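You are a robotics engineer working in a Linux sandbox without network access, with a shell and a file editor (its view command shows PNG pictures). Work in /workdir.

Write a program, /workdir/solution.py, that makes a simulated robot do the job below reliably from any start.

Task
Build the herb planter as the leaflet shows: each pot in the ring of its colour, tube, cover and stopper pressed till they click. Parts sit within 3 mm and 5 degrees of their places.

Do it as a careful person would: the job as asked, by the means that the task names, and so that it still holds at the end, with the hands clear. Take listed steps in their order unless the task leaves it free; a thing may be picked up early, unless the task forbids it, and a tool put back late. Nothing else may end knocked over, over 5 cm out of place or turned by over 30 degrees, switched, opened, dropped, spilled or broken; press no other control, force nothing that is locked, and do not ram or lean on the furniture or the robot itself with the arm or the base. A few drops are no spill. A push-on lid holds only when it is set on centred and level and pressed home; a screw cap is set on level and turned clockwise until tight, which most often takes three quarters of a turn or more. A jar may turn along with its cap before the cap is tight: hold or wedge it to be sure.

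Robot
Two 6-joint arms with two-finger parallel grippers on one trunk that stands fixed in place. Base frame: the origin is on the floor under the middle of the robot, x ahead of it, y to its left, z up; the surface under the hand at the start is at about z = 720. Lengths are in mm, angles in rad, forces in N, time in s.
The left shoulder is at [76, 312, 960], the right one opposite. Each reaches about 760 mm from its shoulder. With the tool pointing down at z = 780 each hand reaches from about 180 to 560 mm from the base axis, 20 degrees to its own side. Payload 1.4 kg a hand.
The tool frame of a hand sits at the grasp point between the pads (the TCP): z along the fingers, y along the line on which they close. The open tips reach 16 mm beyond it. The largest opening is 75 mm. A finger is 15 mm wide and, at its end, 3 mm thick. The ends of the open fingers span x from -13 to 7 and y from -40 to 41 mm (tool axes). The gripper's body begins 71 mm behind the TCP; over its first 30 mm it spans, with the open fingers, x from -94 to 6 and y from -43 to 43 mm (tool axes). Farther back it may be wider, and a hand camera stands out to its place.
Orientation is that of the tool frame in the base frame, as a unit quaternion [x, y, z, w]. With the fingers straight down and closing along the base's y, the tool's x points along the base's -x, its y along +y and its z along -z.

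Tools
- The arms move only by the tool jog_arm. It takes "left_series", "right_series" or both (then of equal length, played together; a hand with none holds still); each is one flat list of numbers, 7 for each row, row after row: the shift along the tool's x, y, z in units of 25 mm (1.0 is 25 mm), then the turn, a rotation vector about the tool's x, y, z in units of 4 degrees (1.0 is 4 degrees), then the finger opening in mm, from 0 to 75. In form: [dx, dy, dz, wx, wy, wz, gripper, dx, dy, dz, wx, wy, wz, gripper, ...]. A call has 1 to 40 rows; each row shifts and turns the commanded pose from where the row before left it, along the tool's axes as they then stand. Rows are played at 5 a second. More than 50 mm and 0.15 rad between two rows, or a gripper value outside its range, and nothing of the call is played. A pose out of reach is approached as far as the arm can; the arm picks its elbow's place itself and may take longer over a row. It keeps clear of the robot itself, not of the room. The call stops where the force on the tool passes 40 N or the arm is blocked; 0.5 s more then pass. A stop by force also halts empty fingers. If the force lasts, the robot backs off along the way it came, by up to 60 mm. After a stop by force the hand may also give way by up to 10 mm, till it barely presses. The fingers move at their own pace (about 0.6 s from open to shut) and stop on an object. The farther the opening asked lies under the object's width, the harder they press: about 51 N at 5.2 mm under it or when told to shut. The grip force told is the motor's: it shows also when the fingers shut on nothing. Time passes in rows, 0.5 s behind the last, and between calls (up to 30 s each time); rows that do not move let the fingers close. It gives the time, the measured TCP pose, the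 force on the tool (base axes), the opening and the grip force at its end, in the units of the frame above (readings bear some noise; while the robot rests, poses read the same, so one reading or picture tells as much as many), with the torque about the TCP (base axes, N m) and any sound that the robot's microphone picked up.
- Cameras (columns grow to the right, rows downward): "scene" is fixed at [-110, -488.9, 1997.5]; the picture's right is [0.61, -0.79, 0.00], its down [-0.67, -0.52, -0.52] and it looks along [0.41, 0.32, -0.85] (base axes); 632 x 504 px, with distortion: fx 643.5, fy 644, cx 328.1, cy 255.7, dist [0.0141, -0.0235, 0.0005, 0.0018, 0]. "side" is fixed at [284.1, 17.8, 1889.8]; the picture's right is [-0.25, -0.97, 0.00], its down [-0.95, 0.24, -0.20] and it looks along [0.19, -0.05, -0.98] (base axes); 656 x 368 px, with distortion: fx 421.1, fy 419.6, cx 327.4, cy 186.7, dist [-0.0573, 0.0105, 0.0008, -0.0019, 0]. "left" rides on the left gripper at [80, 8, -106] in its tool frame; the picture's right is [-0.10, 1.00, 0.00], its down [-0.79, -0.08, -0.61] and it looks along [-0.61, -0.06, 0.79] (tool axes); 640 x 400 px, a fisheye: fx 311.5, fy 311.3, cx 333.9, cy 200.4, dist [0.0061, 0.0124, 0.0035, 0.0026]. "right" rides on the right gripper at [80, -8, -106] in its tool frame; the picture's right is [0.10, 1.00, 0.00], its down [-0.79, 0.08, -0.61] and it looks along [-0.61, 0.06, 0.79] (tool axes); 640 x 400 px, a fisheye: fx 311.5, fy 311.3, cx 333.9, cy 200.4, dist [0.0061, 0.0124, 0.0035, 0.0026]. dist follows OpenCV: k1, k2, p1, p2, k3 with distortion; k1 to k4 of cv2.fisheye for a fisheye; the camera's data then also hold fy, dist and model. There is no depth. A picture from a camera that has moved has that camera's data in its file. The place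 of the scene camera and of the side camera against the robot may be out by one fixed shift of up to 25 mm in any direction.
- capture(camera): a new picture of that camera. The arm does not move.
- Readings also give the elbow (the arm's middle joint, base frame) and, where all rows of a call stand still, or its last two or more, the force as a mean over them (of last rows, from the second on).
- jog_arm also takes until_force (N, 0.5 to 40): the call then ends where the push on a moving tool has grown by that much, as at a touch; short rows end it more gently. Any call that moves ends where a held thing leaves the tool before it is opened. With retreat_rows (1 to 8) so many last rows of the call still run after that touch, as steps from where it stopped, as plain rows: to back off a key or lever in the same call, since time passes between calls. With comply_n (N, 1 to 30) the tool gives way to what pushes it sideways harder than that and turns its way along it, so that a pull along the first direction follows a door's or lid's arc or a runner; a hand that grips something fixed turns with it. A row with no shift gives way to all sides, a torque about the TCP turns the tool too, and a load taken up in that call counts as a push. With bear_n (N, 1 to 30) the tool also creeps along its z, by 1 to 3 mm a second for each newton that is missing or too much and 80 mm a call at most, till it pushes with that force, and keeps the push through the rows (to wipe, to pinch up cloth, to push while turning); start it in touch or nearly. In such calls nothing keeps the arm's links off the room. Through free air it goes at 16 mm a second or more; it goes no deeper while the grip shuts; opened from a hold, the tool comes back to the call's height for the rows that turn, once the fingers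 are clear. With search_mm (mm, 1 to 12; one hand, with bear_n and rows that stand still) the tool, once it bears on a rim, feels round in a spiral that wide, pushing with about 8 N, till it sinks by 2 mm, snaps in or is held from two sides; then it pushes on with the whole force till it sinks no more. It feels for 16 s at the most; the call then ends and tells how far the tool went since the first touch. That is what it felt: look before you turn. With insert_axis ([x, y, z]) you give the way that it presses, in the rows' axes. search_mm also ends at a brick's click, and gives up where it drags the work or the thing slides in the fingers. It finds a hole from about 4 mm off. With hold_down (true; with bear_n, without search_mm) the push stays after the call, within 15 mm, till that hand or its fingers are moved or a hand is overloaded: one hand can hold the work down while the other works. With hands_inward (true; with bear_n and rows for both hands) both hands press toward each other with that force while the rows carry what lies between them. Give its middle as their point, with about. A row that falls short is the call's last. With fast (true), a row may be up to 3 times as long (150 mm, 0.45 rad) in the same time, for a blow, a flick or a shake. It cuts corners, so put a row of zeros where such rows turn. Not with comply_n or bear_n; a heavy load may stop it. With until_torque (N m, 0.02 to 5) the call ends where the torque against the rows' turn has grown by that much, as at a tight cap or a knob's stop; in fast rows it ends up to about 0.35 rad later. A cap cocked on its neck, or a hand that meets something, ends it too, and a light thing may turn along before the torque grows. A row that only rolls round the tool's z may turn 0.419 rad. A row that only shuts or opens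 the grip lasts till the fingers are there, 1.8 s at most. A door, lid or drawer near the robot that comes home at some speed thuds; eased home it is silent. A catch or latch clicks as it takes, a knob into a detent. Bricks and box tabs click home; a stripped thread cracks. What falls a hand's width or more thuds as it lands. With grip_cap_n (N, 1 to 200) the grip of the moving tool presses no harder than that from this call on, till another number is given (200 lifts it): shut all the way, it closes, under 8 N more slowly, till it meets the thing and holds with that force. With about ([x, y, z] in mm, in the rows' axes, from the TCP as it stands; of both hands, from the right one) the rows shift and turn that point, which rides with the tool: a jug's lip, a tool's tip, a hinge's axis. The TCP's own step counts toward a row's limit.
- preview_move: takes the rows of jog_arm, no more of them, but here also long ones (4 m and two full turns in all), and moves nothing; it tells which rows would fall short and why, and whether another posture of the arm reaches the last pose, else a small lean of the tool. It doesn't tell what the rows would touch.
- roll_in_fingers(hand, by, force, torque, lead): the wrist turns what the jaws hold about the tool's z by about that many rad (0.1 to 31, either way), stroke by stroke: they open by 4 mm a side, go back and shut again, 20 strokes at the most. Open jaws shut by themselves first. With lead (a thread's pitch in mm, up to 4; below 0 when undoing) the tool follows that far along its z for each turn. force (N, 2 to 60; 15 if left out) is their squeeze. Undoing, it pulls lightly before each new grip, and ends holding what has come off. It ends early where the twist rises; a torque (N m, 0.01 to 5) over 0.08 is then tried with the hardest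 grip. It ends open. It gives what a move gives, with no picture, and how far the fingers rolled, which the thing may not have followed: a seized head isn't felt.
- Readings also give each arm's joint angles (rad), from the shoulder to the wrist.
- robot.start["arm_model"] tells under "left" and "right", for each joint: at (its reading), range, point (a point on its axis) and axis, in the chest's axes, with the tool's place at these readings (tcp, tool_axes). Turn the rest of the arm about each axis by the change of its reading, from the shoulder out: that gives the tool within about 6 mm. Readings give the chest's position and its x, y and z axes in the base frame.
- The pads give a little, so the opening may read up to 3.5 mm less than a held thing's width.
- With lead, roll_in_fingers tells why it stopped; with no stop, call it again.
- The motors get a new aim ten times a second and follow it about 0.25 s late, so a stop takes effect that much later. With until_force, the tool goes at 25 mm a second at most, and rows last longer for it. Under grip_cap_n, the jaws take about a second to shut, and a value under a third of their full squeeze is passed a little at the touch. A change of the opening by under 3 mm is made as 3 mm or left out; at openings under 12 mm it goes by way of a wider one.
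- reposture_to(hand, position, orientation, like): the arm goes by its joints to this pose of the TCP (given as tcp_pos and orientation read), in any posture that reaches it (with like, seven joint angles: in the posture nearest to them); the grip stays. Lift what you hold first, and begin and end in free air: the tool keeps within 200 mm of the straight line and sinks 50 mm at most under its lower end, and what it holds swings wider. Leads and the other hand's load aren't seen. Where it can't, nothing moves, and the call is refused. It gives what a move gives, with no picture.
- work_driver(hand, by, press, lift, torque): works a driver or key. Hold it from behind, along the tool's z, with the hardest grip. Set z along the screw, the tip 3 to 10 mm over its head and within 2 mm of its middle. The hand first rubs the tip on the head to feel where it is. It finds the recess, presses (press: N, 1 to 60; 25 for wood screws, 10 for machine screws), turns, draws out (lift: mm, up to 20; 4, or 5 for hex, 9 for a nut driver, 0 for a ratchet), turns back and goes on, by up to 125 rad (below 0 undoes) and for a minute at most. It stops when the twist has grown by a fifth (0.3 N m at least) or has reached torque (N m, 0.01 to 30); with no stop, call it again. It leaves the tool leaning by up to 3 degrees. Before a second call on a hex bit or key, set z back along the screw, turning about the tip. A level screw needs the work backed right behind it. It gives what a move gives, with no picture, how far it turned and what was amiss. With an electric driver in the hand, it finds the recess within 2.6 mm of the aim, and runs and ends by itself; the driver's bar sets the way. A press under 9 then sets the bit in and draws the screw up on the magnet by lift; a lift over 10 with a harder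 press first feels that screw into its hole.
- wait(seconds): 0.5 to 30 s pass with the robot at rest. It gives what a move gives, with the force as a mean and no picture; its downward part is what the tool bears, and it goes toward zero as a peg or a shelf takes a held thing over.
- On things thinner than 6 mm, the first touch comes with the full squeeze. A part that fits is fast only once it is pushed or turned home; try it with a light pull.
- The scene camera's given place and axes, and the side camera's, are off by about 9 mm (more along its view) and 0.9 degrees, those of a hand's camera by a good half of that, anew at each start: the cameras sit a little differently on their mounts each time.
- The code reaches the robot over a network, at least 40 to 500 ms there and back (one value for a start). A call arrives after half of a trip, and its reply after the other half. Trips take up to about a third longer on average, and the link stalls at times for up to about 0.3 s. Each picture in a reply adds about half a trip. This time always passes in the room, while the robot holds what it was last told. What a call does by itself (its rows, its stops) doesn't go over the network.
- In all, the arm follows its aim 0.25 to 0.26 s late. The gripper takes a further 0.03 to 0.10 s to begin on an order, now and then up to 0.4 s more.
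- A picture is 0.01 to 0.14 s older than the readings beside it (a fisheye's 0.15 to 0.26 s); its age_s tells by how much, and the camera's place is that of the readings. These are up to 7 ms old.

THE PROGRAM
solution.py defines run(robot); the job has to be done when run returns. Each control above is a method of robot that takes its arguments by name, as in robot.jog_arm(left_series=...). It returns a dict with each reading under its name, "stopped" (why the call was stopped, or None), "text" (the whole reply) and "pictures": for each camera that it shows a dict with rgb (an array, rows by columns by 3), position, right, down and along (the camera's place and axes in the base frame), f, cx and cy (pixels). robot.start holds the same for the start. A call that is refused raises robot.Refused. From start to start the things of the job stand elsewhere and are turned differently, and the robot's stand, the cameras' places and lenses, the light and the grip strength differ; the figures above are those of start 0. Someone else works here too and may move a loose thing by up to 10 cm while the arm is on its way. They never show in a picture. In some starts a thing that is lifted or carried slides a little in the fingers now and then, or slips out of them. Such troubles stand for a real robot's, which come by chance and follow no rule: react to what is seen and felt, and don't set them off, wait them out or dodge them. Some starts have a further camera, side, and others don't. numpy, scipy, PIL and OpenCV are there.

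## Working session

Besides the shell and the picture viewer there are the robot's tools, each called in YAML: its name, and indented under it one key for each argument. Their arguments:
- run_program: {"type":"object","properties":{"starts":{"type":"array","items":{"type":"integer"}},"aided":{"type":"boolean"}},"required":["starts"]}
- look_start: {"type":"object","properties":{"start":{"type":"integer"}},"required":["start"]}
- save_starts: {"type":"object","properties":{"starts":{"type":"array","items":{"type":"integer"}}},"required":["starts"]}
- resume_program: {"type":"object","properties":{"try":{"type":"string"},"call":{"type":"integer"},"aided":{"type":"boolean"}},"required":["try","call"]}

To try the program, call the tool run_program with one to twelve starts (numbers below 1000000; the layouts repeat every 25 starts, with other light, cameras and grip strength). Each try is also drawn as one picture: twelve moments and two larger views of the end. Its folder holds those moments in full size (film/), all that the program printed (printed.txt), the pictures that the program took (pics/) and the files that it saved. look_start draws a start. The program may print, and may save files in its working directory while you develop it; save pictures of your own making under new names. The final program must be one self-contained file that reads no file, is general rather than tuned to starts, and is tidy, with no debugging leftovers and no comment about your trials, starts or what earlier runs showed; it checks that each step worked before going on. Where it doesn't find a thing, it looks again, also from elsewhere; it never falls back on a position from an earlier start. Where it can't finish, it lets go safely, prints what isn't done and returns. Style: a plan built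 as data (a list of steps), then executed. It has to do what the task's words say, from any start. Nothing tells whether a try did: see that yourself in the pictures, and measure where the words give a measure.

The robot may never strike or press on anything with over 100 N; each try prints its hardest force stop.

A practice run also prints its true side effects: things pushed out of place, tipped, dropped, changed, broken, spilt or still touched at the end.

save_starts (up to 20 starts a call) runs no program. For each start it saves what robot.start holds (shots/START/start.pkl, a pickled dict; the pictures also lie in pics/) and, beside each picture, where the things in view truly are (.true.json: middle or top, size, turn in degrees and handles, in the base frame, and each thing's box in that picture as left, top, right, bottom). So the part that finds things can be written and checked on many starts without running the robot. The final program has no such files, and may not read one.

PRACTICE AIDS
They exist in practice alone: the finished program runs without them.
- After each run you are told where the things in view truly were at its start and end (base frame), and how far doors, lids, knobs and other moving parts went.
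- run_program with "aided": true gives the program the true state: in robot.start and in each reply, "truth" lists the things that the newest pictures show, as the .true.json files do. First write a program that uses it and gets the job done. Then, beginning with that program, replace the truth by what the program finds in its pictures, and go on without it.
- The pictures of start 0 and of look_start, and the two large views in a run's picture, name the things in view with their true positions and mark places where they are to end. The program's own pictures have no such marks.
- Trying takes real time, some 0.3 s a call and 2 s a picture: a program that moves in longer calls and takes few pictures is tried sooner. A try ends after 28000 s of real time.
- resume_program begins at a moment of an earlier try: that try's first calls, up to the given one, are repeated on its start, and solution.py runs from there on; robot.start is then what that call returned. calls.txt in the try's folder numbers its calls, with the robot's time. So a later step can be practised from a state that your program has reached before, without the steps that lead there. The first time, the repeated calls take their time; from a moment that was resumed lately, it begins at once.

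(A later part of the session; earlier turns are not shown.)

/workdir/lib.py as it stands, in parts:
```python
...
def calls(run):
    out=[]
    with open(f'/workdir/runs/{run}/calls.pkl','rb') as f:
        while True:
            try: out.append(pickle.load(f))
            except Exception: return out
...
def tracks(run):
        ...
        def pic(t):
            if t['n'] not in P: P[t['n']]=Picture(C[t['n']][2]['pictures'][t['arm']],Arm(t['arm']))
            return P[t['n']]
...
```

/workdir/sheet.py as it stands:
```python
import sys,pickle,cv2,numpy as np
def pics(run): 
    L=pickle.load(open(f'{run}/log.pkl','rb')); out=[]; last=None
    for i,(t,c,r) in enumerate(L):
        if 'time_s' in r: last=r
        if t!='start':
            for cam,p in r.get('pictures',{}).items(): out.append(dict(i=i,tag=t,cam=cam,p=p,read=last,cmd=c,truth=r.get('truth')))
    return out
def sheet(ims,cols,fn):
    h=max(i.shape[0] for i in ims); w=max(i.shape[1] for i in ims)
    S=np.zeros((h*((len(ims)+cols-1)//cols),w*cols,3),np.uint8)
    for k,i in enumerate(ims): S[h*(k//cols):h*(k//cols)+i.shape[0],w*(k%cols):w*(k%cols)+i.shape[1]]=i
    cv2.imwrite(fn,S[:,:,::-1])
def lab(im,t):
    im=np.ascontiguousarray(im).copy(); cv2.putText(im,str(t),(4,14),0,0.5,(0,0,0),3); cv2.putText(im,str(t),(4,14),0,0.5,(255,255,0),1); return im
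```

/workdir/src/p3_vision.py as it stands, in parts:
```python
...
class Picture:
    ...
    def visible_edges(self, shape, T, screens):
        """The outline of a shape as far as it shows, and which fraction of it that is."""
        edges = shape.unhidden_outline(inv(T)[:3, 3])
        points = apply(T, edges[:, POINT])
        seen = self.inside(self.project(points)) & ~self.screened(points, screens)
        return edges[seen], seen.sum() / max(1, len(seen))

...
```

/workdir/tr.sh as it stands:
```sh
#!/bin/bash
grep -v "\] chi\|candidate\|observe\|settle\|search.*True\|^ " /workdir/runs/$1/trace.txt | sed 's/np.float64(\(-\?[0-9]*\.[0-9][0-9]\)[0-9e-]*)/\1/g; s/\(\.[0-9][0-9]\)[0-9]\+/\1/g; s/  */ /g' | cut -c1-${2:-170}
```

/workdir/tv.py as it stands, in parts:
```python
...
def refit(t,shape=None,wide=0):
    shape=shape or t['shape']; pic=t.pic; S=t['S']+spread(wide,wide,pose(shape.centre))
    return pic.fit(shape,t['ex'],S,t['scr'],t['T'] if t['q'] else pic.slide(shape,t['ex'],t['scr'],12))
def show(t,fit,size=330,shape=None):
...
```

```bash
cd /workdir && ./tr.sh 016_start0; ./tr.sh 016_start1; python -c "
from lib import *
for i,(k,a,r) in enumerate(calls('016_start0')):
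  if r.get('stopped') and k=='jog_arm': print(i,k,r['stopped'],r['left_force'],r['right_force'],r['left_tcp_pos'],r['right_tcp_pos'],[ (x,len(v)//7) for x,v in a.items() if 'series' in x])
  for l in r.get('text','').split('\n'):
    if 'sound' in l or 'click' in l or 'thud' in l: print(i,l)"
```

```text
[51] berth 1.43 [605.39 -84.44 718.72] -95.89 [375. -46. 720.] -90.0 []
[64] take miss planter [-0.37 -0.27 -1.18]
[65] gripped 4.9 50.1
[76] DONE planter
[84] fetch deck right 1.64 [ -0.04 -1. 0. -1. 0.04 0.01 -0.01 -0. -1. 452.94 -343.45 770.18]
[99] take miss deck [ 3.36 0.06 -0.39]
[105] take miss deck [ 0.27 0.04 -0.05]
[106] gripped 12.6 51.0
[109] in hand deck True [-0.15 0.4 0.45 0.01 0. -0.01]
[116] in hand deck True [-0.3 0.42 0.22 0.01 0. -0.01]
[126] hover deck 1.60 3.53 0.38
[136] hover deck 1.24 2.77 0.29
[145] hover deck 0.10 3.35 0.39
[147] entered deck (1.91, 6.37, 0.00) [1.0, 0.8, -0.5]
[149] lowered deck (1.81, 3.00, 0.00) [0.4, 0.0, 4.4]
[150] before release deck (1.81, 2.99, 0.00)
[154] released deck (1.62, 2.71, 0.01)
[154] DONE deck
[163] fetch stopper left 0.94 [ -0.26 -0.97 0.02 -0.97 0.26 0.01 -0.01 -0.02 -1. 354.53 108.63 756.81]
[179] take miss stopper [ 2.23 -4.8 -2.89]
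[185] take miss stopper [ 0.79 0.71 -0.76]
[186] gripped 25.9 51.3
[189] in hand stopper True [ 0.04 -0.32 0.5 -0.01 -0.06 0. ]
[196] in hand stopper True [ 0.49 -0.47 -0.14 -0.02 -0.05 0. ]
[206] hover stopper 0.70 1.37 0.41
[208] entered stopper (0.96, 4.03, 0.00) [0.7, -0.3, 1.4]
[210] lowered stopper (0.15, 1.44, 0.00) [-0.6, -1.3, 4.7]
[211] press 10 (0.62, 0.41, 0.00) [1.1, -2.4, 17.1] None []
[212] press 18 (1.97, -0.45, 0.00) [0.4, -0.3, 22.5] None []
[213] press 26 (5.32, -5.06, 0.02) [0.3, -1.2, 29.6] None []
[214] press 33 (6.42, -6.16, 0.02) [-0.4, -1.0, 35.7] None []
[217] before release stopper (0.30, -0.15, 0.00)
[221] released stopper (0.24, -0.05, 0.00)
[221] DONE stopper
[230] option right 1.98 [-0.98 0. -0.21 9.96 0. 38.65] 3.05
[230] option right 1.88 [-0.98 0. -0.21 9.96 0. 25.65] 3.08
[230] option right 1.86 [-0.91 0. -0.41 8.98 0. 40.64] 0.61
[230] option right 1.78 [-0.98 0. -0.21 9.96 0. 49.65] 2.45
[230] option right 1.78 [-1. 0. -0. 10.5 0. 36.5] 3.19
[230] option right 1.71 [-0.91 0. -0.41 8.98 0. 27.64] 3.02
[230] fetch tube right 0.02 [ -0.56 -0.81 -0.17 -0.82 0.57 0. 0.1 0.14 -0.99 505. -281.83 754.04]
[234] TROUBLE tube the tube is not before the fingers
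[248] option right 1.98 [-0.98 0. -0.21 9.96 0. 38.65] 3.06
[248] option right 1.9 [-1. 0. -0. 10.5 0. 36.5] 3.19
[248] option right 1.88 [-0.98 0. -0.21 9.96 0. 25.65] 3.09
[248] option right 1.86 [-0.91 0. -0.41 8.98 0. 40.64] 0.62
[248] option right 1.8 [-1. 0. -0. 10.5 0. 23.5] 3.23
[248] option right 1.78 [-0.98 0. -0.21 9.96 0. 49.65] 2.46
[248] fetch tube right 0.09 [ -0.77 -0.64 0.04 -0.64 0.77 -0. -0.03 -0.03 -1. 431.1 -310.98 757.02]
[266] take miss tube [ 0.02 -0.04 -0.8 ]
[267] gripped 24.8 50.8
[270] in hand tube True [ 0.94 -0.18 0.16 -0.01 0. 0. ]
[270] meeting 3.20 [ -0.29 0.5 0.82 0.87 0.5 0. -0.41 0.71 -0.57 350. 70. 910. ] [ -0.5 -0.85 0.17 -0.79 0.37 -0.49 0.35 -0.38 -0.85 332.18 96.23 941.39]
[274] in hand tube True [ 0.6 -0.17 0.13 -0.01 0.01 -0. ]
[287] take miss tube [ 0.02 -1.71 -1.08]
[288] gripped 30.1 50.8
[294] in hand tube True [-0.12 0.1 1.2 0. -0. 0. ]
[301] in hand tube True [-0.18 0.1 0.63 0. 0.01 0. ]
[309] hover tube 1.60 1.91 0.11
[313] hover tube 1.75 1.24 0.24
[323] hover tube 3.63 1.44 0.49
[334] hover tube 2.21 1.41 0.24
[336] entered tube (1.30, 61.21, 0.00) [4.1, -1.8, 5.9]
[338] lowered tube (3.72, 59.32, 0.04) [-2.2, 1.9, 28.6]
[339] press 10 (2.14, 53.62, 0.02) [-4.0, 2.5, 36.1] None []
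[341] press 18 (5.58, 62.06, 0.05) [-0.2, 1.9, 0.6] None []
[343] press 26 (4.67, 61.55, 0.04) [-0.2, 0.5, 1.2] None []
[345] press 33 (4.74, 61.57, 0.04) [0.1, -0.4, 1.5] None []
[348] before release tube (4.35, 60.86, 0.04)
[353] released tube (4.34, 60.85, 0.04)
[353] DONE tube
[362] option right 1.57 [ 0.41 0. -0.91 -5.64 0. 100.98] None
[362] option right 1.41 [ 0.53 0. -0.85 -6.84 0. 100.11] None
[362] option right 1.25 [ 0.64 0. -0.77 -7.9 0. 99.08] None
[362] option right 1.09 [ 0.74 0. -0.67 -8.81 0. 97.91] None
[362] TROUBLE float there is no way to grip the float
[373] option right 1.57 [ 0.41 0. -0.91 -5.64 0. 100.98] None
[373] option right 1.42 [ 0.53 0. -0.85 -6.84 0. 100.11] None
[373] option right 1.26 [ 0.64 0. -0.77 -7.9 0. 99.08] None
[373] option right 1.1 [ 0.74 0. -0.67 -8.81 0. 97.91] None
[373] TROUBLE float there is no way to grip the float
[50] berth 0.79 [561.58 50.53 719.26] -89.84 [375. 38. 720.] -89.84 []
[54] TROUBLE planter the planter is not before the fingers
[68] berth 0.90 [508.93 40.14 720.18] -89.64 [375. 38. 720.] -89.64 []
[81] take miss planter [-1.23 -1.71 -0.58]
[82] gripped 4.8 52.8
[95] DONE planter
[104] fetch deck right 1.51 [ 0.03 -0.91 -0.4 -1. -0.04 0.01 -0.02 0.4 -0.92 412.87 -249.12 768.15]
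[117] take miss deck [-0.19 -1.3 -0.68]
[118] gripped 12.7 52.9
[121] in hand deck True [ 0.36 0.41 0.63 0.01 -0. 0. ]
[128] in hand deck True [ 0.52 0.48 0.69 0.01 -0. 0. ]
[138] hover deck 4.41 0.30 0.77
[148] hover deck 2.54 -1.76 0.86
[159] hover deck 5.27 1.95 1.17
[169] hover deck 1.86 3.63 0.55
[171] entered deck (3.74, 7.70, 0.01) [2.3, 0.2, 2.2]
[173] lowered deck (3.59, 7.33, 0.01) [1.6, 0.3, 3.4]
[174] before release deck (3.68, 7.27, 0.01)
[178] released deck (2.80, 5.09, 0.04)
[178] DONE deck
[191] option left 0.91 [ 0.67 0. 0.74 -5.91 0. 6.19] 0.95
[191] fetch stopper left -3.14 [ -0.77 -0.07 -0.63 -0.09 1. -0. 0.63 0.05 -0.78 555.04 309.17 749.85]
[199] TROUBLE stopper the stopper is not before the fingers
[214] option left 0.98 [ 0.67 0. 0.74 -5.91 0. 6.19] 0.93
[214] fetch stopper left -3.09 [ -0.78 -0.04 -0.62 -0.06 1. -0. 0.62 0.04 -0.78 555.19 309.07 749.99]
[218] TROUBLE stopper the stopper is not before the fingers
340 jog_arm stopped in row 3 (left hand): the arm was blocked; the commanded pose is now the measured one [1.6, -0.7, 3.2] [0.6, 0.7, 0.5] [398.3, 60.3, 876.1] [266.0, -326.9, 960.9] [('left_series', 5)]
342 jog_arm stopped in row 14 (left hand): the arm was blocked; the commanded pose is now the measured one [1.2, -0.2, 3.8] [0.2, 0.8, -0.3] [398.0, 60.0, 876.1] [266.0, -326.7, 960.9] [('left_series', 17)]
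344 jog_arm stopped in row 14 (left hand): the arm was blocked; the commanded pose is now the measured one [0.0, -0.5, 3.2] [-0.3, 0.3, -0.5] [397.9, 60.4, 876.1] [266.0, -326.6, 960.9] [('left_series', 19)]
349 jog_arm stopped in row 2 (left hand): the force on the tool passed its limit at 116 N (the readings are from after the stop); the commanded pose is now the measured one [0.1, -0.7, 0.9] [-0.2, 0.0, 0.8] [392.7, 63.3, 815.2] [266.1, -326.6, 960.9] [('left_series', 4)]
```

View /workdir/runs/016_start0/film.png

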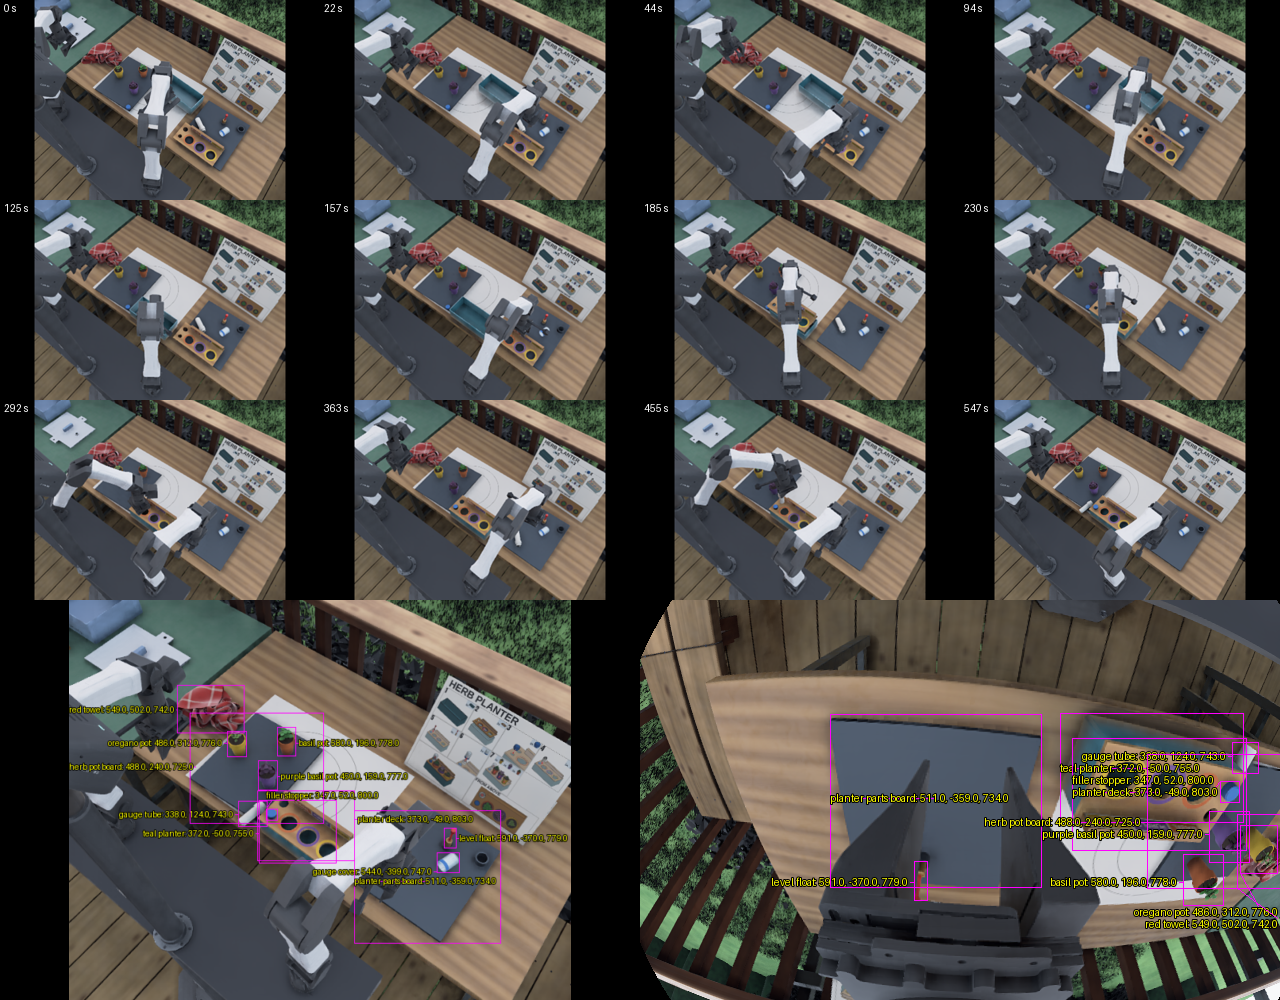

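```bash
cd /workdir && export OMP_NUM_THREADS=1 && awk '/^\[30[1-9]\]|^\[3[123][0-9]\]/' runs/016_start0/trace.txt | grep "settle\|hover\|observe" | cut -c1-130; awk '/^\[12[89]\]|^\[1[3456][0-9]\]/' runs/016_start1/trace.txt | grep "settle\|hover\|observe" | cut -c1-130;  python -c "
from lib import *
C=calls('016_start0')
print(C[212][2].keys())
for i in (210,211,212,213,214): print(i,[l for l in C[i][2]['text'].split('\n') if not l.startswith(('left_','right_','chest','time'))])"; cat > t1.py <<'E'
from tv import *
ims=[]
for run,sel in (('016_start1',[('planter',54),('stopper',199),('stopper',191),('planter',138),('deck',138),('planter',159)]),('016_start0',[('tube',309),('deck',309),('tube',323),('stopper',206),('planter',126),('planter',145)])):
    T={(t['name'],t['n']):t for t in tracks(run)}
    for k in sel:
        if k in T: ims.append(show(T[k],refit(T[k]),480))
sheet(ims,4,'v/a.jpg')
E
python t1.py
```

```text
[301] observe left {'tube': 0.9, 'pot board': 1.0, 'parts board': 0.95, 'planter': 0, 'deck': 0.92, 'orange pot': 0.76, 'purple po
[304] settle left [0.06 0.2  0.17 0.06 0.17 0.18] [-1.13  2.08 -2.41]
[306] settle left [ 0.01  0.2   0.12  0.06  0.06 -0.05] [-1.29  1.31 -2.18]
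[308] settle left [ 0.01 -0.14  0.    0.06 -0.06 -0.05] [-0.22 -0.07  0.75]
[309] observe left {'deck': 0.93, 'tube': 0.94, 'pot board': 1.0, 'parts board': 0.94, 'planter': 0, 'orange pot': 0.76, 'purple p
[309] hover tube 1.602132158832242 1.9174878762777325 0.11340563483044284
[312] settle left [-0.01 -0.01 -0.3   0.24  0.25  0.23] [0.61 0.15 1.15]
[313] observe left {'deck': 0.95, 'tube': 0.94, 'pot board': 1.0, 'parts board': 0.94, 'planter': 0, 'orange pot': 0.78, 'purple p
[313] hover tube 1.7559523331544187 1.2403779821490843 0.24193270938263556
[316] settle left [-0.12 -0.11  0.23 -0.38 -0.08 -0.12] [-0.14 -1.54 -0.36]
[318] settle left [ 0.11 -0.34  0.46 -0.21 -0.37 -0.35] [-1.26  0.05  0.33]
[320] settle left [ 0.11 -0.34  0.18 -0.38  0.15 -0.24] [2.12 0.09 1.4 ]
[322] settle left [ 0.23  0.   -0.23 -0.21 -0.14 -0.52] [ 2.47 -0.36  0.63]
[323] observe left {'deck': 0.92, 'tube': 0.96, 'pot board': 0.98, 'parts board': 0.96, 'planter': 0.61, 'orange pot': 0.81, 'purp
[323] hover tube 3.6380907822612985 1.4466136977371207 0.4900464133920541
[326] settle left [-0.18  0.22  0.19  0.06 -0.29 -0.02] [-3.61 -0.98 -2.57]
[328] settle left [-0.01  0.22 -0.73  1.04  0.23 -0.25] [-1.4   1.75  1.24]
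[330] settle left [-0.07  0.22 -0.56  1.04 -0.11 -0.25] [-3.49  0.8   0.5 ]
[333] settle left [-0.07 -0.29  0.19  0.18 -0.29 -0.25] [-2.83 -0.82  0.87]
[334] observe left {'deck': 0.95, 'tube': 0.94, 'pot board': 1.0, 'parts board': 0.96, 'planter': 0, 'orange pot': 0.81, 'purple p
[334] hover tube 2.211293254685167 1.4164732439571708 0.24468193152175627
[128] observe right {'deck': 0.96, 'pot board': 0.97, 'orange pot': 0.7}
[131] settle right [ 0.12  0.49  0.1  -0.12  0.3   0.15] [-2.48  0.41 -4.2 ]
[133] settle right [ 0.12  0.49 -0.02  0.11  0.24 -0.13] [-2.98  0.24 -3.76]
[135] settle right [ 0.12  0.37 -0.02  0.17  0.12 -0.25] [-2.83  0.08 -2.98]
[137] settle right [ 0.23  0.37  0.1  -0.    0.01 -0.36] [-3.27  0.65 -3.56]
[138] observe right {'planter': None, 'deck': 0.96, 'pot board': 0.91, 'orange pot': 0.77, 'yellow pot': 0.85}
[138] hover deck 4.415644990496477 0.30624978054402163 0.7799224573423105
[141] settle right [ 0.05 -1.01  0.4  -0.23  0.41 -0.1 ] [-0.29  2.13  6.28]
[143] settle right [-0.07 -0.73 -0.11  0.17  0.52 -0.33] [0.13 2.07 6.35]
[145] settle right [-0.07 -0.32 -0.69  0.75  0.52 -0.22] [-0.2   1.62  5.54]
[147] settle right [-0.29 -0.32  0.12 -0.23  0.93 -0.22] [0.14 1.18 2.35]
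[148] observe right {'planter': None, 'deck': 0.97, 'orange pot': 0.75, 'yellow pot': 0.93}
[148] hover deck 2.5475926698515488 -1.76480350025804 0.8609726825891094
[151] settle right [ 0.19 -0.32 -0.07 -0.75 -0.87  0.4 ] [4.75 1.62 1.64]
[153] settle right [ 0.07 -0.21 -0.36 -0.58 -0.75  0.45] [5.57 1.49 1.98]
[156] settle right [-0.21 -0.15  0.05 -0.86 -0.18 -0.12] [4.47 0.75 0.13]
[158] settle right [-0.16 -0.15 -0.24 -0.46 -0.47 -0.35] [4.37 0.36 1.07]
[159] observe right {'planter': None, 'deck': 0.98, 'orange pot': 0.75, 'yellow pot': 0.81}
[159] hover deck 5.279082411183437 1.9551202737252424 1.1701206665125563
[162] settle right [-0.65  0.19 -0.88  2.   -0.15 -0.24] [-0.1  -7.67  1.39]
[164] settle right [-0.14  0.08 -0.48  0.39 -0.55 -0.41] [ 1.66 -2.23  0.19]
[166] settle right [ 0.03  0.08  0.21  0.22 -0.03 -0.36] [-2.95 -2.15 -2.44]
[168] settle right [-0.02  0.08  0.21 -0.01 -0.15 -0.24] [-1.47 -2.22 -2.62]
[169] observe right {'planter': None, 'deck': 0.98, 'pot board': 0.97, 'orange pot': 0.77, 'yellow pot': 0.87}
[169] hover deck 1.860116066099732 3.632449186670897 0.5507528296690202
dict_keys(['stopped', 'text', 'time_s', 'left_tcp_pos', 'left_orientation', 'left_force', 'left_mean force', 'left_torque', 'left_gripper_width', 'left_grip_force', 'left_joint angles', 'left_elbow', 'right_tcp_pos', 'right_orientation', 'right_force', 'right_mean force', 'right_torque', 'right_gripper_width', 'right_grip_force', 'right_joint angles', 'right_elbow', "left joints allow a turn about the tool's z of", 'chest position', 'chest axes', 'heard', 'truth', 'pictures'])
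210 []
211 ["left joints allow a turn about the tool's z of: [1.047, -3.142]"]
212 ["left joints allow a turn about the tool's z of: [1.047, -3.142]", 'heard: snap']
213 ["left joints allow a turn about the tool's z of: [0.873, -3.142]"]
214 ["left joints allow a turn about the tool's z of: [0.873, -3.142]"]
```

View /workdir/v/a.jpg

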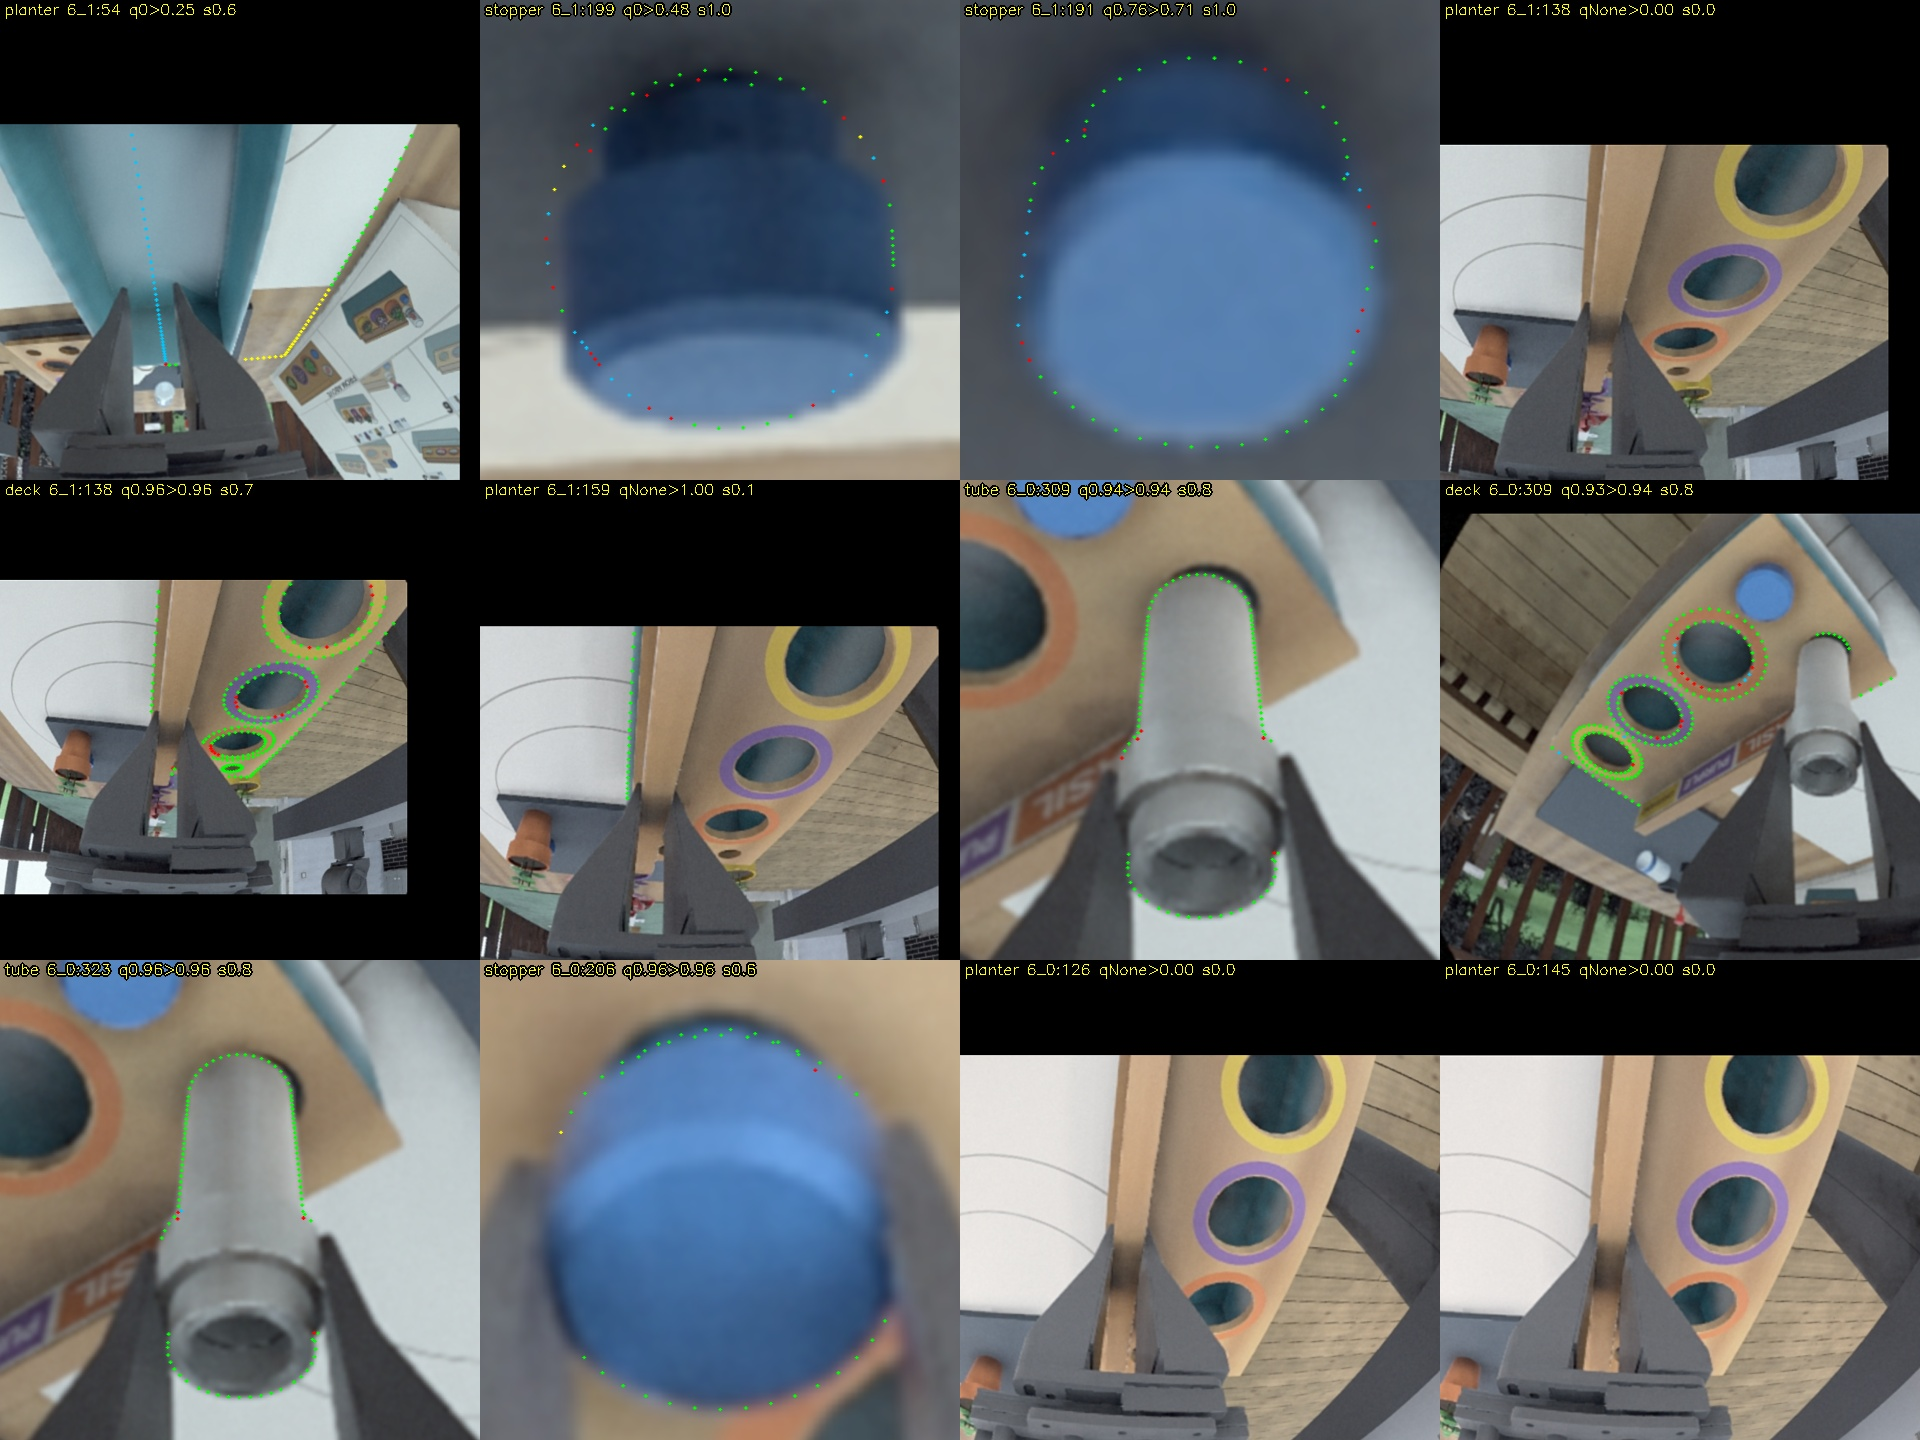

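```bash
cd /workdir && export OMP_NUM_THREADS=1 && cat > t1.py <<'E'
from tv import *
ims=[]
for run in ('016_start0','016_start1'):
    T=[t for t in tracks(run) if t['name']=='planter' and t['q'] is not None and t['n']<(125 if run[-1]=='0' else 100)]
    T=sorted(T,key=lambda t:-len(t.pic.visible_edges(t['shape'],t['ex'],t['scr'])[0]))[:3]
    ims+=[show(t,refit(t),640) for t in T]
sheet(ims,3,'v/a.jpg')
E
python t1.py
```

```text
(no output)
```

View /workdir/v/a.jpg

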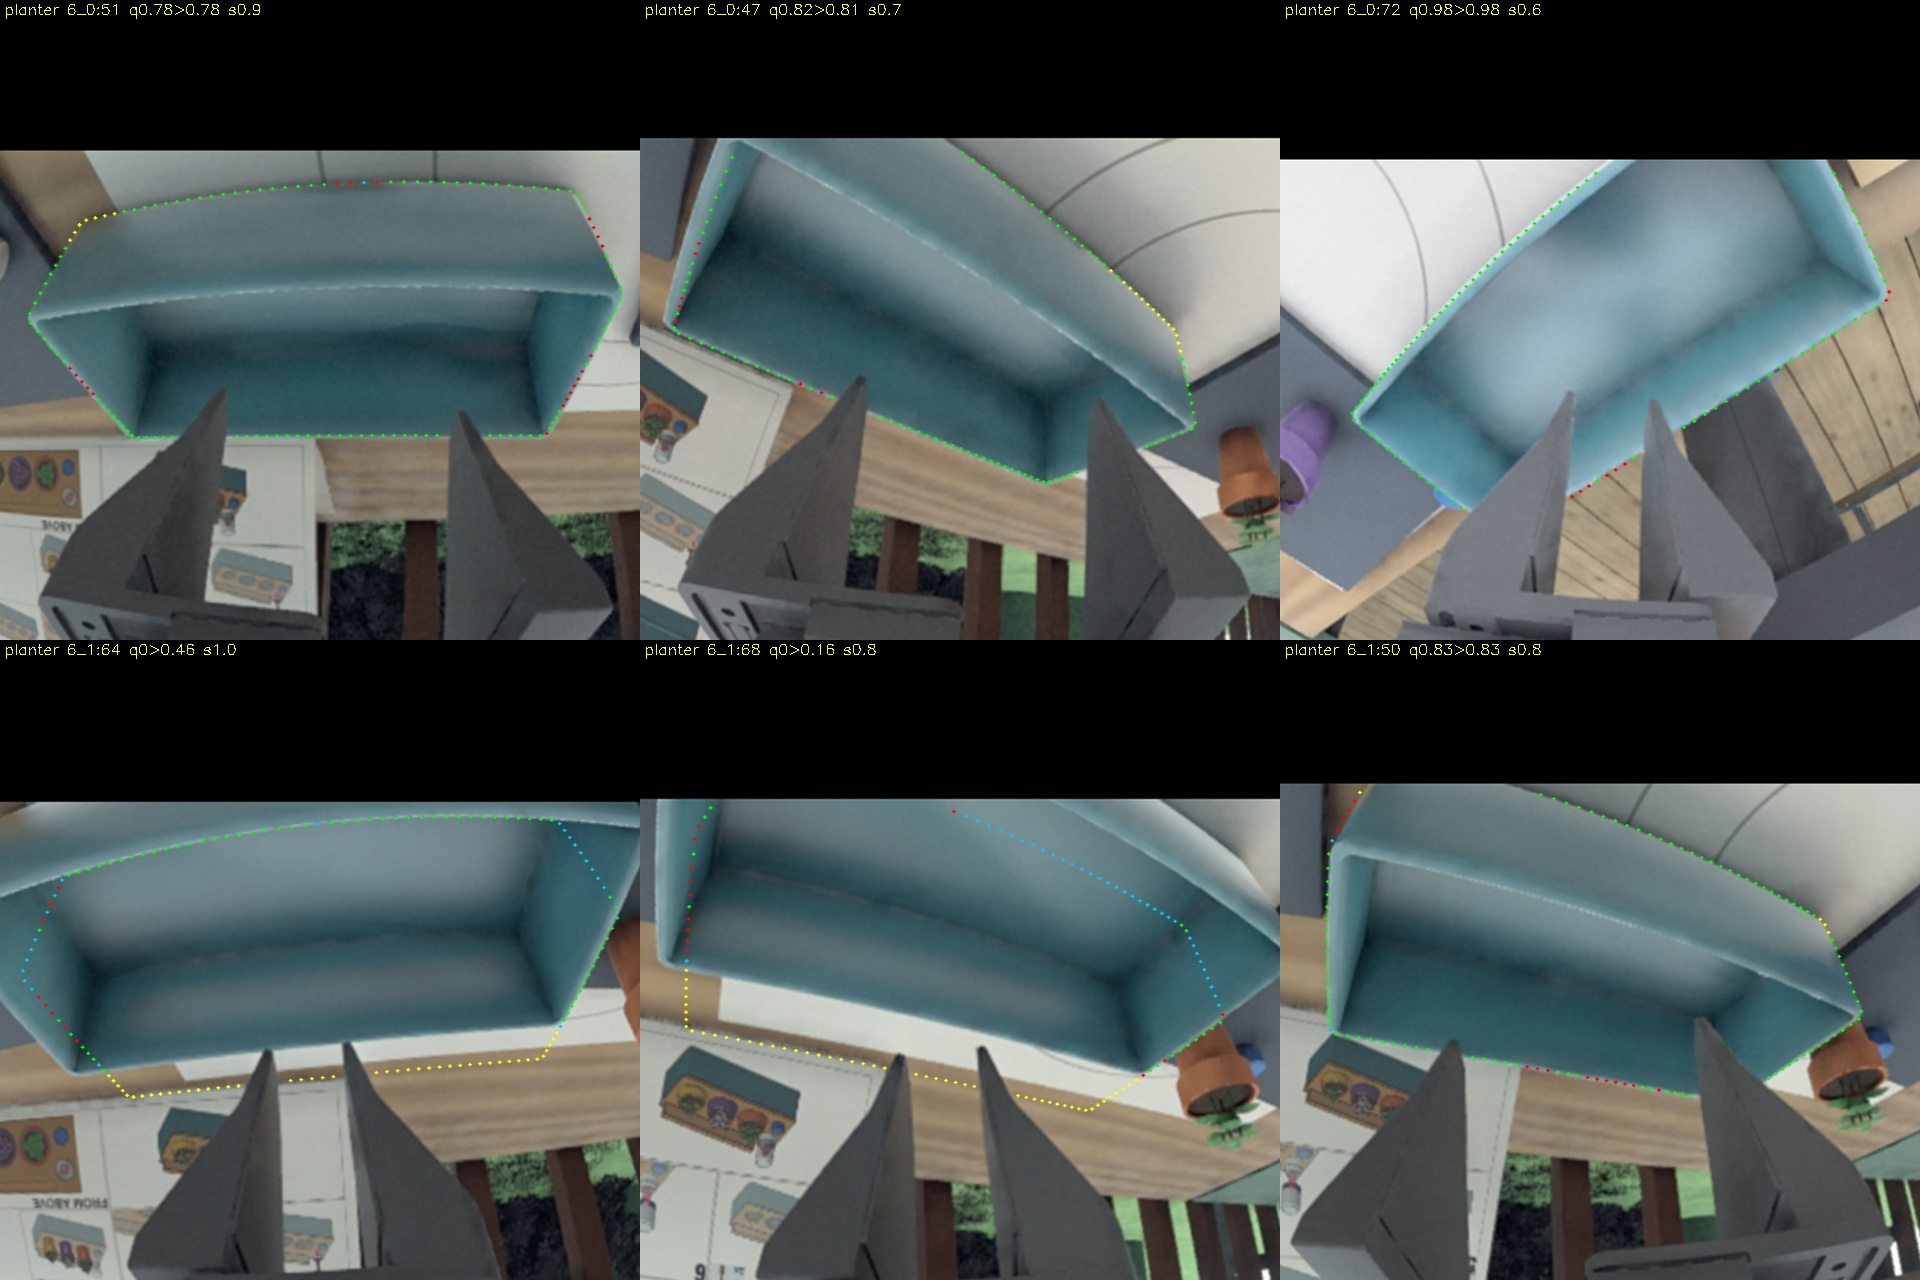

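```bash
cd /workdir && ls && wc -l src/*.py && cat build.py rec.py t_job.py tr.sh lib.py
```

```text
__pycache__
ba1.py
ba2.py
ba3.py
ba4.py
ba5.py
build.py
cal.pkl
col.py
d1.py
d2.py
det.py
dev.py
fing.pkl
fing.py
fl.py
gv.py
k0.py
k1.py
kin.py
lf.py
lib.py
pf.py
pics
prof.py
rec.py
runs
sheet.py
shots
sn.py
sn2.py
solution.py
src
start0
t1.py
t_job.py
t_show.py
t_survey.py
tab.py
tr.sh
tv.py
v
vis.py
  170 src/p1_geom.py
  255 src/p2_shapes.py
  162 src/p3_vision.py
  333 src/p4_scene.py
  130 src/p5_arm.py
  206 src/p6_plan.py
  216 src/p7_hands.py
  272 src/p8_job.py
 1744 total
import sys,glob
s=''.join(open(f).read() for f in sorted(glob.glob('/workdir/src/p*.py')))
for extra in sys.argv[1:]: s+='\n'+open('/workdir/'+extra).read()
open('/workdir/solution.py','w').write(s.rstrip('\n')+'\n')
import pickle as _pk, traceback as _tb
np.set_printoptions(precision=2,suppress=True,linewidth=200)
class Rec:
    def __init__(s,r):
        s._r=r; s.start=r.start; s.Refused=r.Refused; s._f=open('calls.pkl','wb'); _pk.dump(('start',{},r.start),s._f); s._f.flush(); s.n=0; s.truth={t['name']:t for t in r.start.get('truth',[])}
    def __getattr__(s,k):
        def f(**a):
            s.n+=1
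            r=getattr(s._r,k)(**a); _pk.dump((k,a,r),s._f); s._f.flush()
            s.truth.update({t['name']:t for t in r.get('truth') or []})
            return r
        return f
_tf=None
def trace(*w):
    global _tf
    if _tf is None: _tf=open('trace.txt','w',buffering=1)
    print('[%d]'%(Rec.me.n if hasattr(Rec,'me') else 0),*w,file=_tf)
_i=Rec.__init__
def _init(s,r): _i(s,r); Rec.me=s
Rec.__init__=_init
_pi=Picture.__init__
def _pinit(s,d,arm): _pi(s,d,arm); s.n=Rec.me.n
Picture.__init__=_pinit
_tk=Scene.track; _kf=None
def _track(sc,pic,body):
    global _kf
    if _kf is None: _kf=open('tracks.pkl','wb')
    sc.follow(pic.arm,pic.joints); ex,H=sc.relative(pic.arm.camera,body); S=H@sc.P@H.T+spread(.5,.3,pose(body.shape.centre))+body.freedom(1)
    names={id(PALM):'PALM',id(CAMERA_MOUNT):'CAMERA_MOUNT',id(FINGERS[1]):'F1',id(FINGERS[-1]):'F-1',id(FOREARM):'FOREARM',id(WRIST):'WRIST',**{id(b.shape):b.name for b in sc.bodies.values()}}
    scr=[(names.get(id(s)),T,m) for s,T,m in sc.screens(pic,body)]
    q=_tk(sc,pic,body)
    if pic.n==Rec.me.n: _pk.dump(dict(n=pic.n,name=body.name,ex=ex,S=S,scr=scr,q=q,T=sc.relative(pic.arm.camera,body)[0],parent=getattr(body.parent,'name',None),arm=pic.arm.name),_kf); _kf.flush()
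    return q
Scene.track=_track
def run(robot):
    robot=Rec(robot); J=Job(robot); J.survey()
    def T(n): t=robot.truth.get(n); return t and (t['centre'],t['yaw'],t['tilt'])
    for step in ['planter','deck','stopper','tube','float','cover','yellow pot','purple pot','orange pot']:
        for k in range(2):
            try:
                J.draw_planter() if step=='planter' else J.fit(step); trace('DONE',step); break
            except Trouble as e:
                trace('TROUBLE',step,e); print(step,e)
                for arm in J.arms:
                    if arm not in J.grasps: J.driver.straight(arm,arm.tool,arm.tool@shift(z=-40))
        else: break
    for arm in J.arms: J.park(arm)
#!/bin/bash
grep -v "\] chi\|candidate\|observe\|settle\|search.*True\|^ " /workdir/runs/$1/trace.txt | sed 's/np.float64(\(-\?[0-9]*\.[0-9][0-9]\)[0-9e-]*)/\1/g; s/\(\.[0-9][0-9]\)[0-9]\+/\1/g; s/  */ /g' | cut -c1-${2:-170}
import glob,pickle,json
for f in sorted(glob.glob('/workdir/src/p*.py')): exec(compile(open(f).read(),f,'exec'))
np.set_printoptions(precision=2,suppress=True,linewidth=200)
from sheet import sheet,lab,pics
def draw(pic,shape,T,screens=(),k=1,im=None,col=(0,255,0)):
    if im is None: im=cv2.resize(np.clip(255*(pic.rgb/255)**.7,0,255).astype(np.uint8),None,fx=k,fy=k,interpolation=cv2.INTER_CUBIC)
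    e,_=pic.visible_edges(shape,T,screens)
    if len(e):
        for u,v in pic.trace(T,e)[0]: cv2.circle(im,(int(round((u+.5)*k*8-4)),int(round((v+.5)*k*8-4))),6,col,-1,cv2.LINE_AA,3)
    return im
def crop(pic,shape,T,screens=(),size=300,t=''):
    c=apply(T,shape.centre); uv=pic.project(c); r=max(20,1.15*shape.radius*311/norm(c)); k=size/2/r
    M=np.array([[k,0,size/2-k*uv[0]],[0,k,size/2-k*uv[1]]])
    im=cv2.warpAffine(np.clip(255*(pic.rgb/255)**.7,0,255).astype(np.uint8),M,(size,size),flags=cv2.INTER_CUBIC)
    e,_=pic.visible_edges(shape,T,screens)
    if len(e):
        for u,v in pic.trace(T,e)[0]@M[:,:2].T+M[:,2]: cv2.circle(im,(int(u*8),int(v*8)),6,(0,255,0),-1,cv2.LINE_AA,3)
    return lab(im,t)
def mount0(h):
    s=SIDE[h]; U,_,V=np.linalg.svd(np.array([[-.098*s,-.7866,-.610],[.9951,-.0785*s,-.059*s],[0,-.613,.790]])); return pose((79.5,7.65*s,-106.3),U@V)
def calls(run):
    out=[]
    with open(f'/workdir/runs/{run}/calls.pkl','rb') as f:
        while True:
            try: out.append(pickle.load(f))
            except Exception: return out
TRUE={'planter':'teal planter','deck':'planter deck','orange pot':'basil pot','purple pot':'purple basil pot','yellow pot':'oregano pot','float':'level float','tube':'gauge tube','cover':'gauge cover','stopper':'filler stopper','pot board':'herb pot board','parts board':'planter parts board'}
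def truth0(s):
    T={}
    for f in glob.glob(f'/workdir/shots/{s%25}/pics/*.true.json'):
        for t in json.load(open(f))['things']: T[t['name']]=t
    return T
def replay(run):
    arms=[Arm('left'),Arm('right')]; sc=Scene(arms,things()); P=[]
    for k,a,r in calls(run):
        if 'time_s' in r:
            for arm in arms: sc.follow(arm,joints_from_reading(arm.side,r[arm.name+'_joint angles'])); arm.opening=r[arm.name+'_gripper_width']
        if k=='capture': P.append(Picture(r['pictures'][a['camera']],arms[a['camera']=='right']))
    return sc,P
def tracks(run):
    C=calls(run); out=[]; P={}
    SH={'PALM':PALM,'CAMERA_MOUNT':CAMERA_MOUNT,'F1':FINGERS[1],'F-1':FINGERS[-1],'FOREARM':FOREARM,'WRIST':WRIST,**{b.name:b.shape for b in things()}}
    class T(dict):
        @property
        def pic(t):
            if t['n'] not in P: P[t['n']]=Picture(C[t['n']][2]['pictures'][t['arm']],Arm(t['arm']))
            return P[t['n']]
    with open(f'/workdir/runs/{run}/tracks.pkl','rb') as f:
        while True:
            try: t=T(pickle.load(f))
            except Exception: return out
            t['scr']=[(SH[n],P_,m) for n,P_,m in t['scr'] if n in SH]; t['shape']=SH.get(t['name']); t['run']=run; out.append(t)
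```

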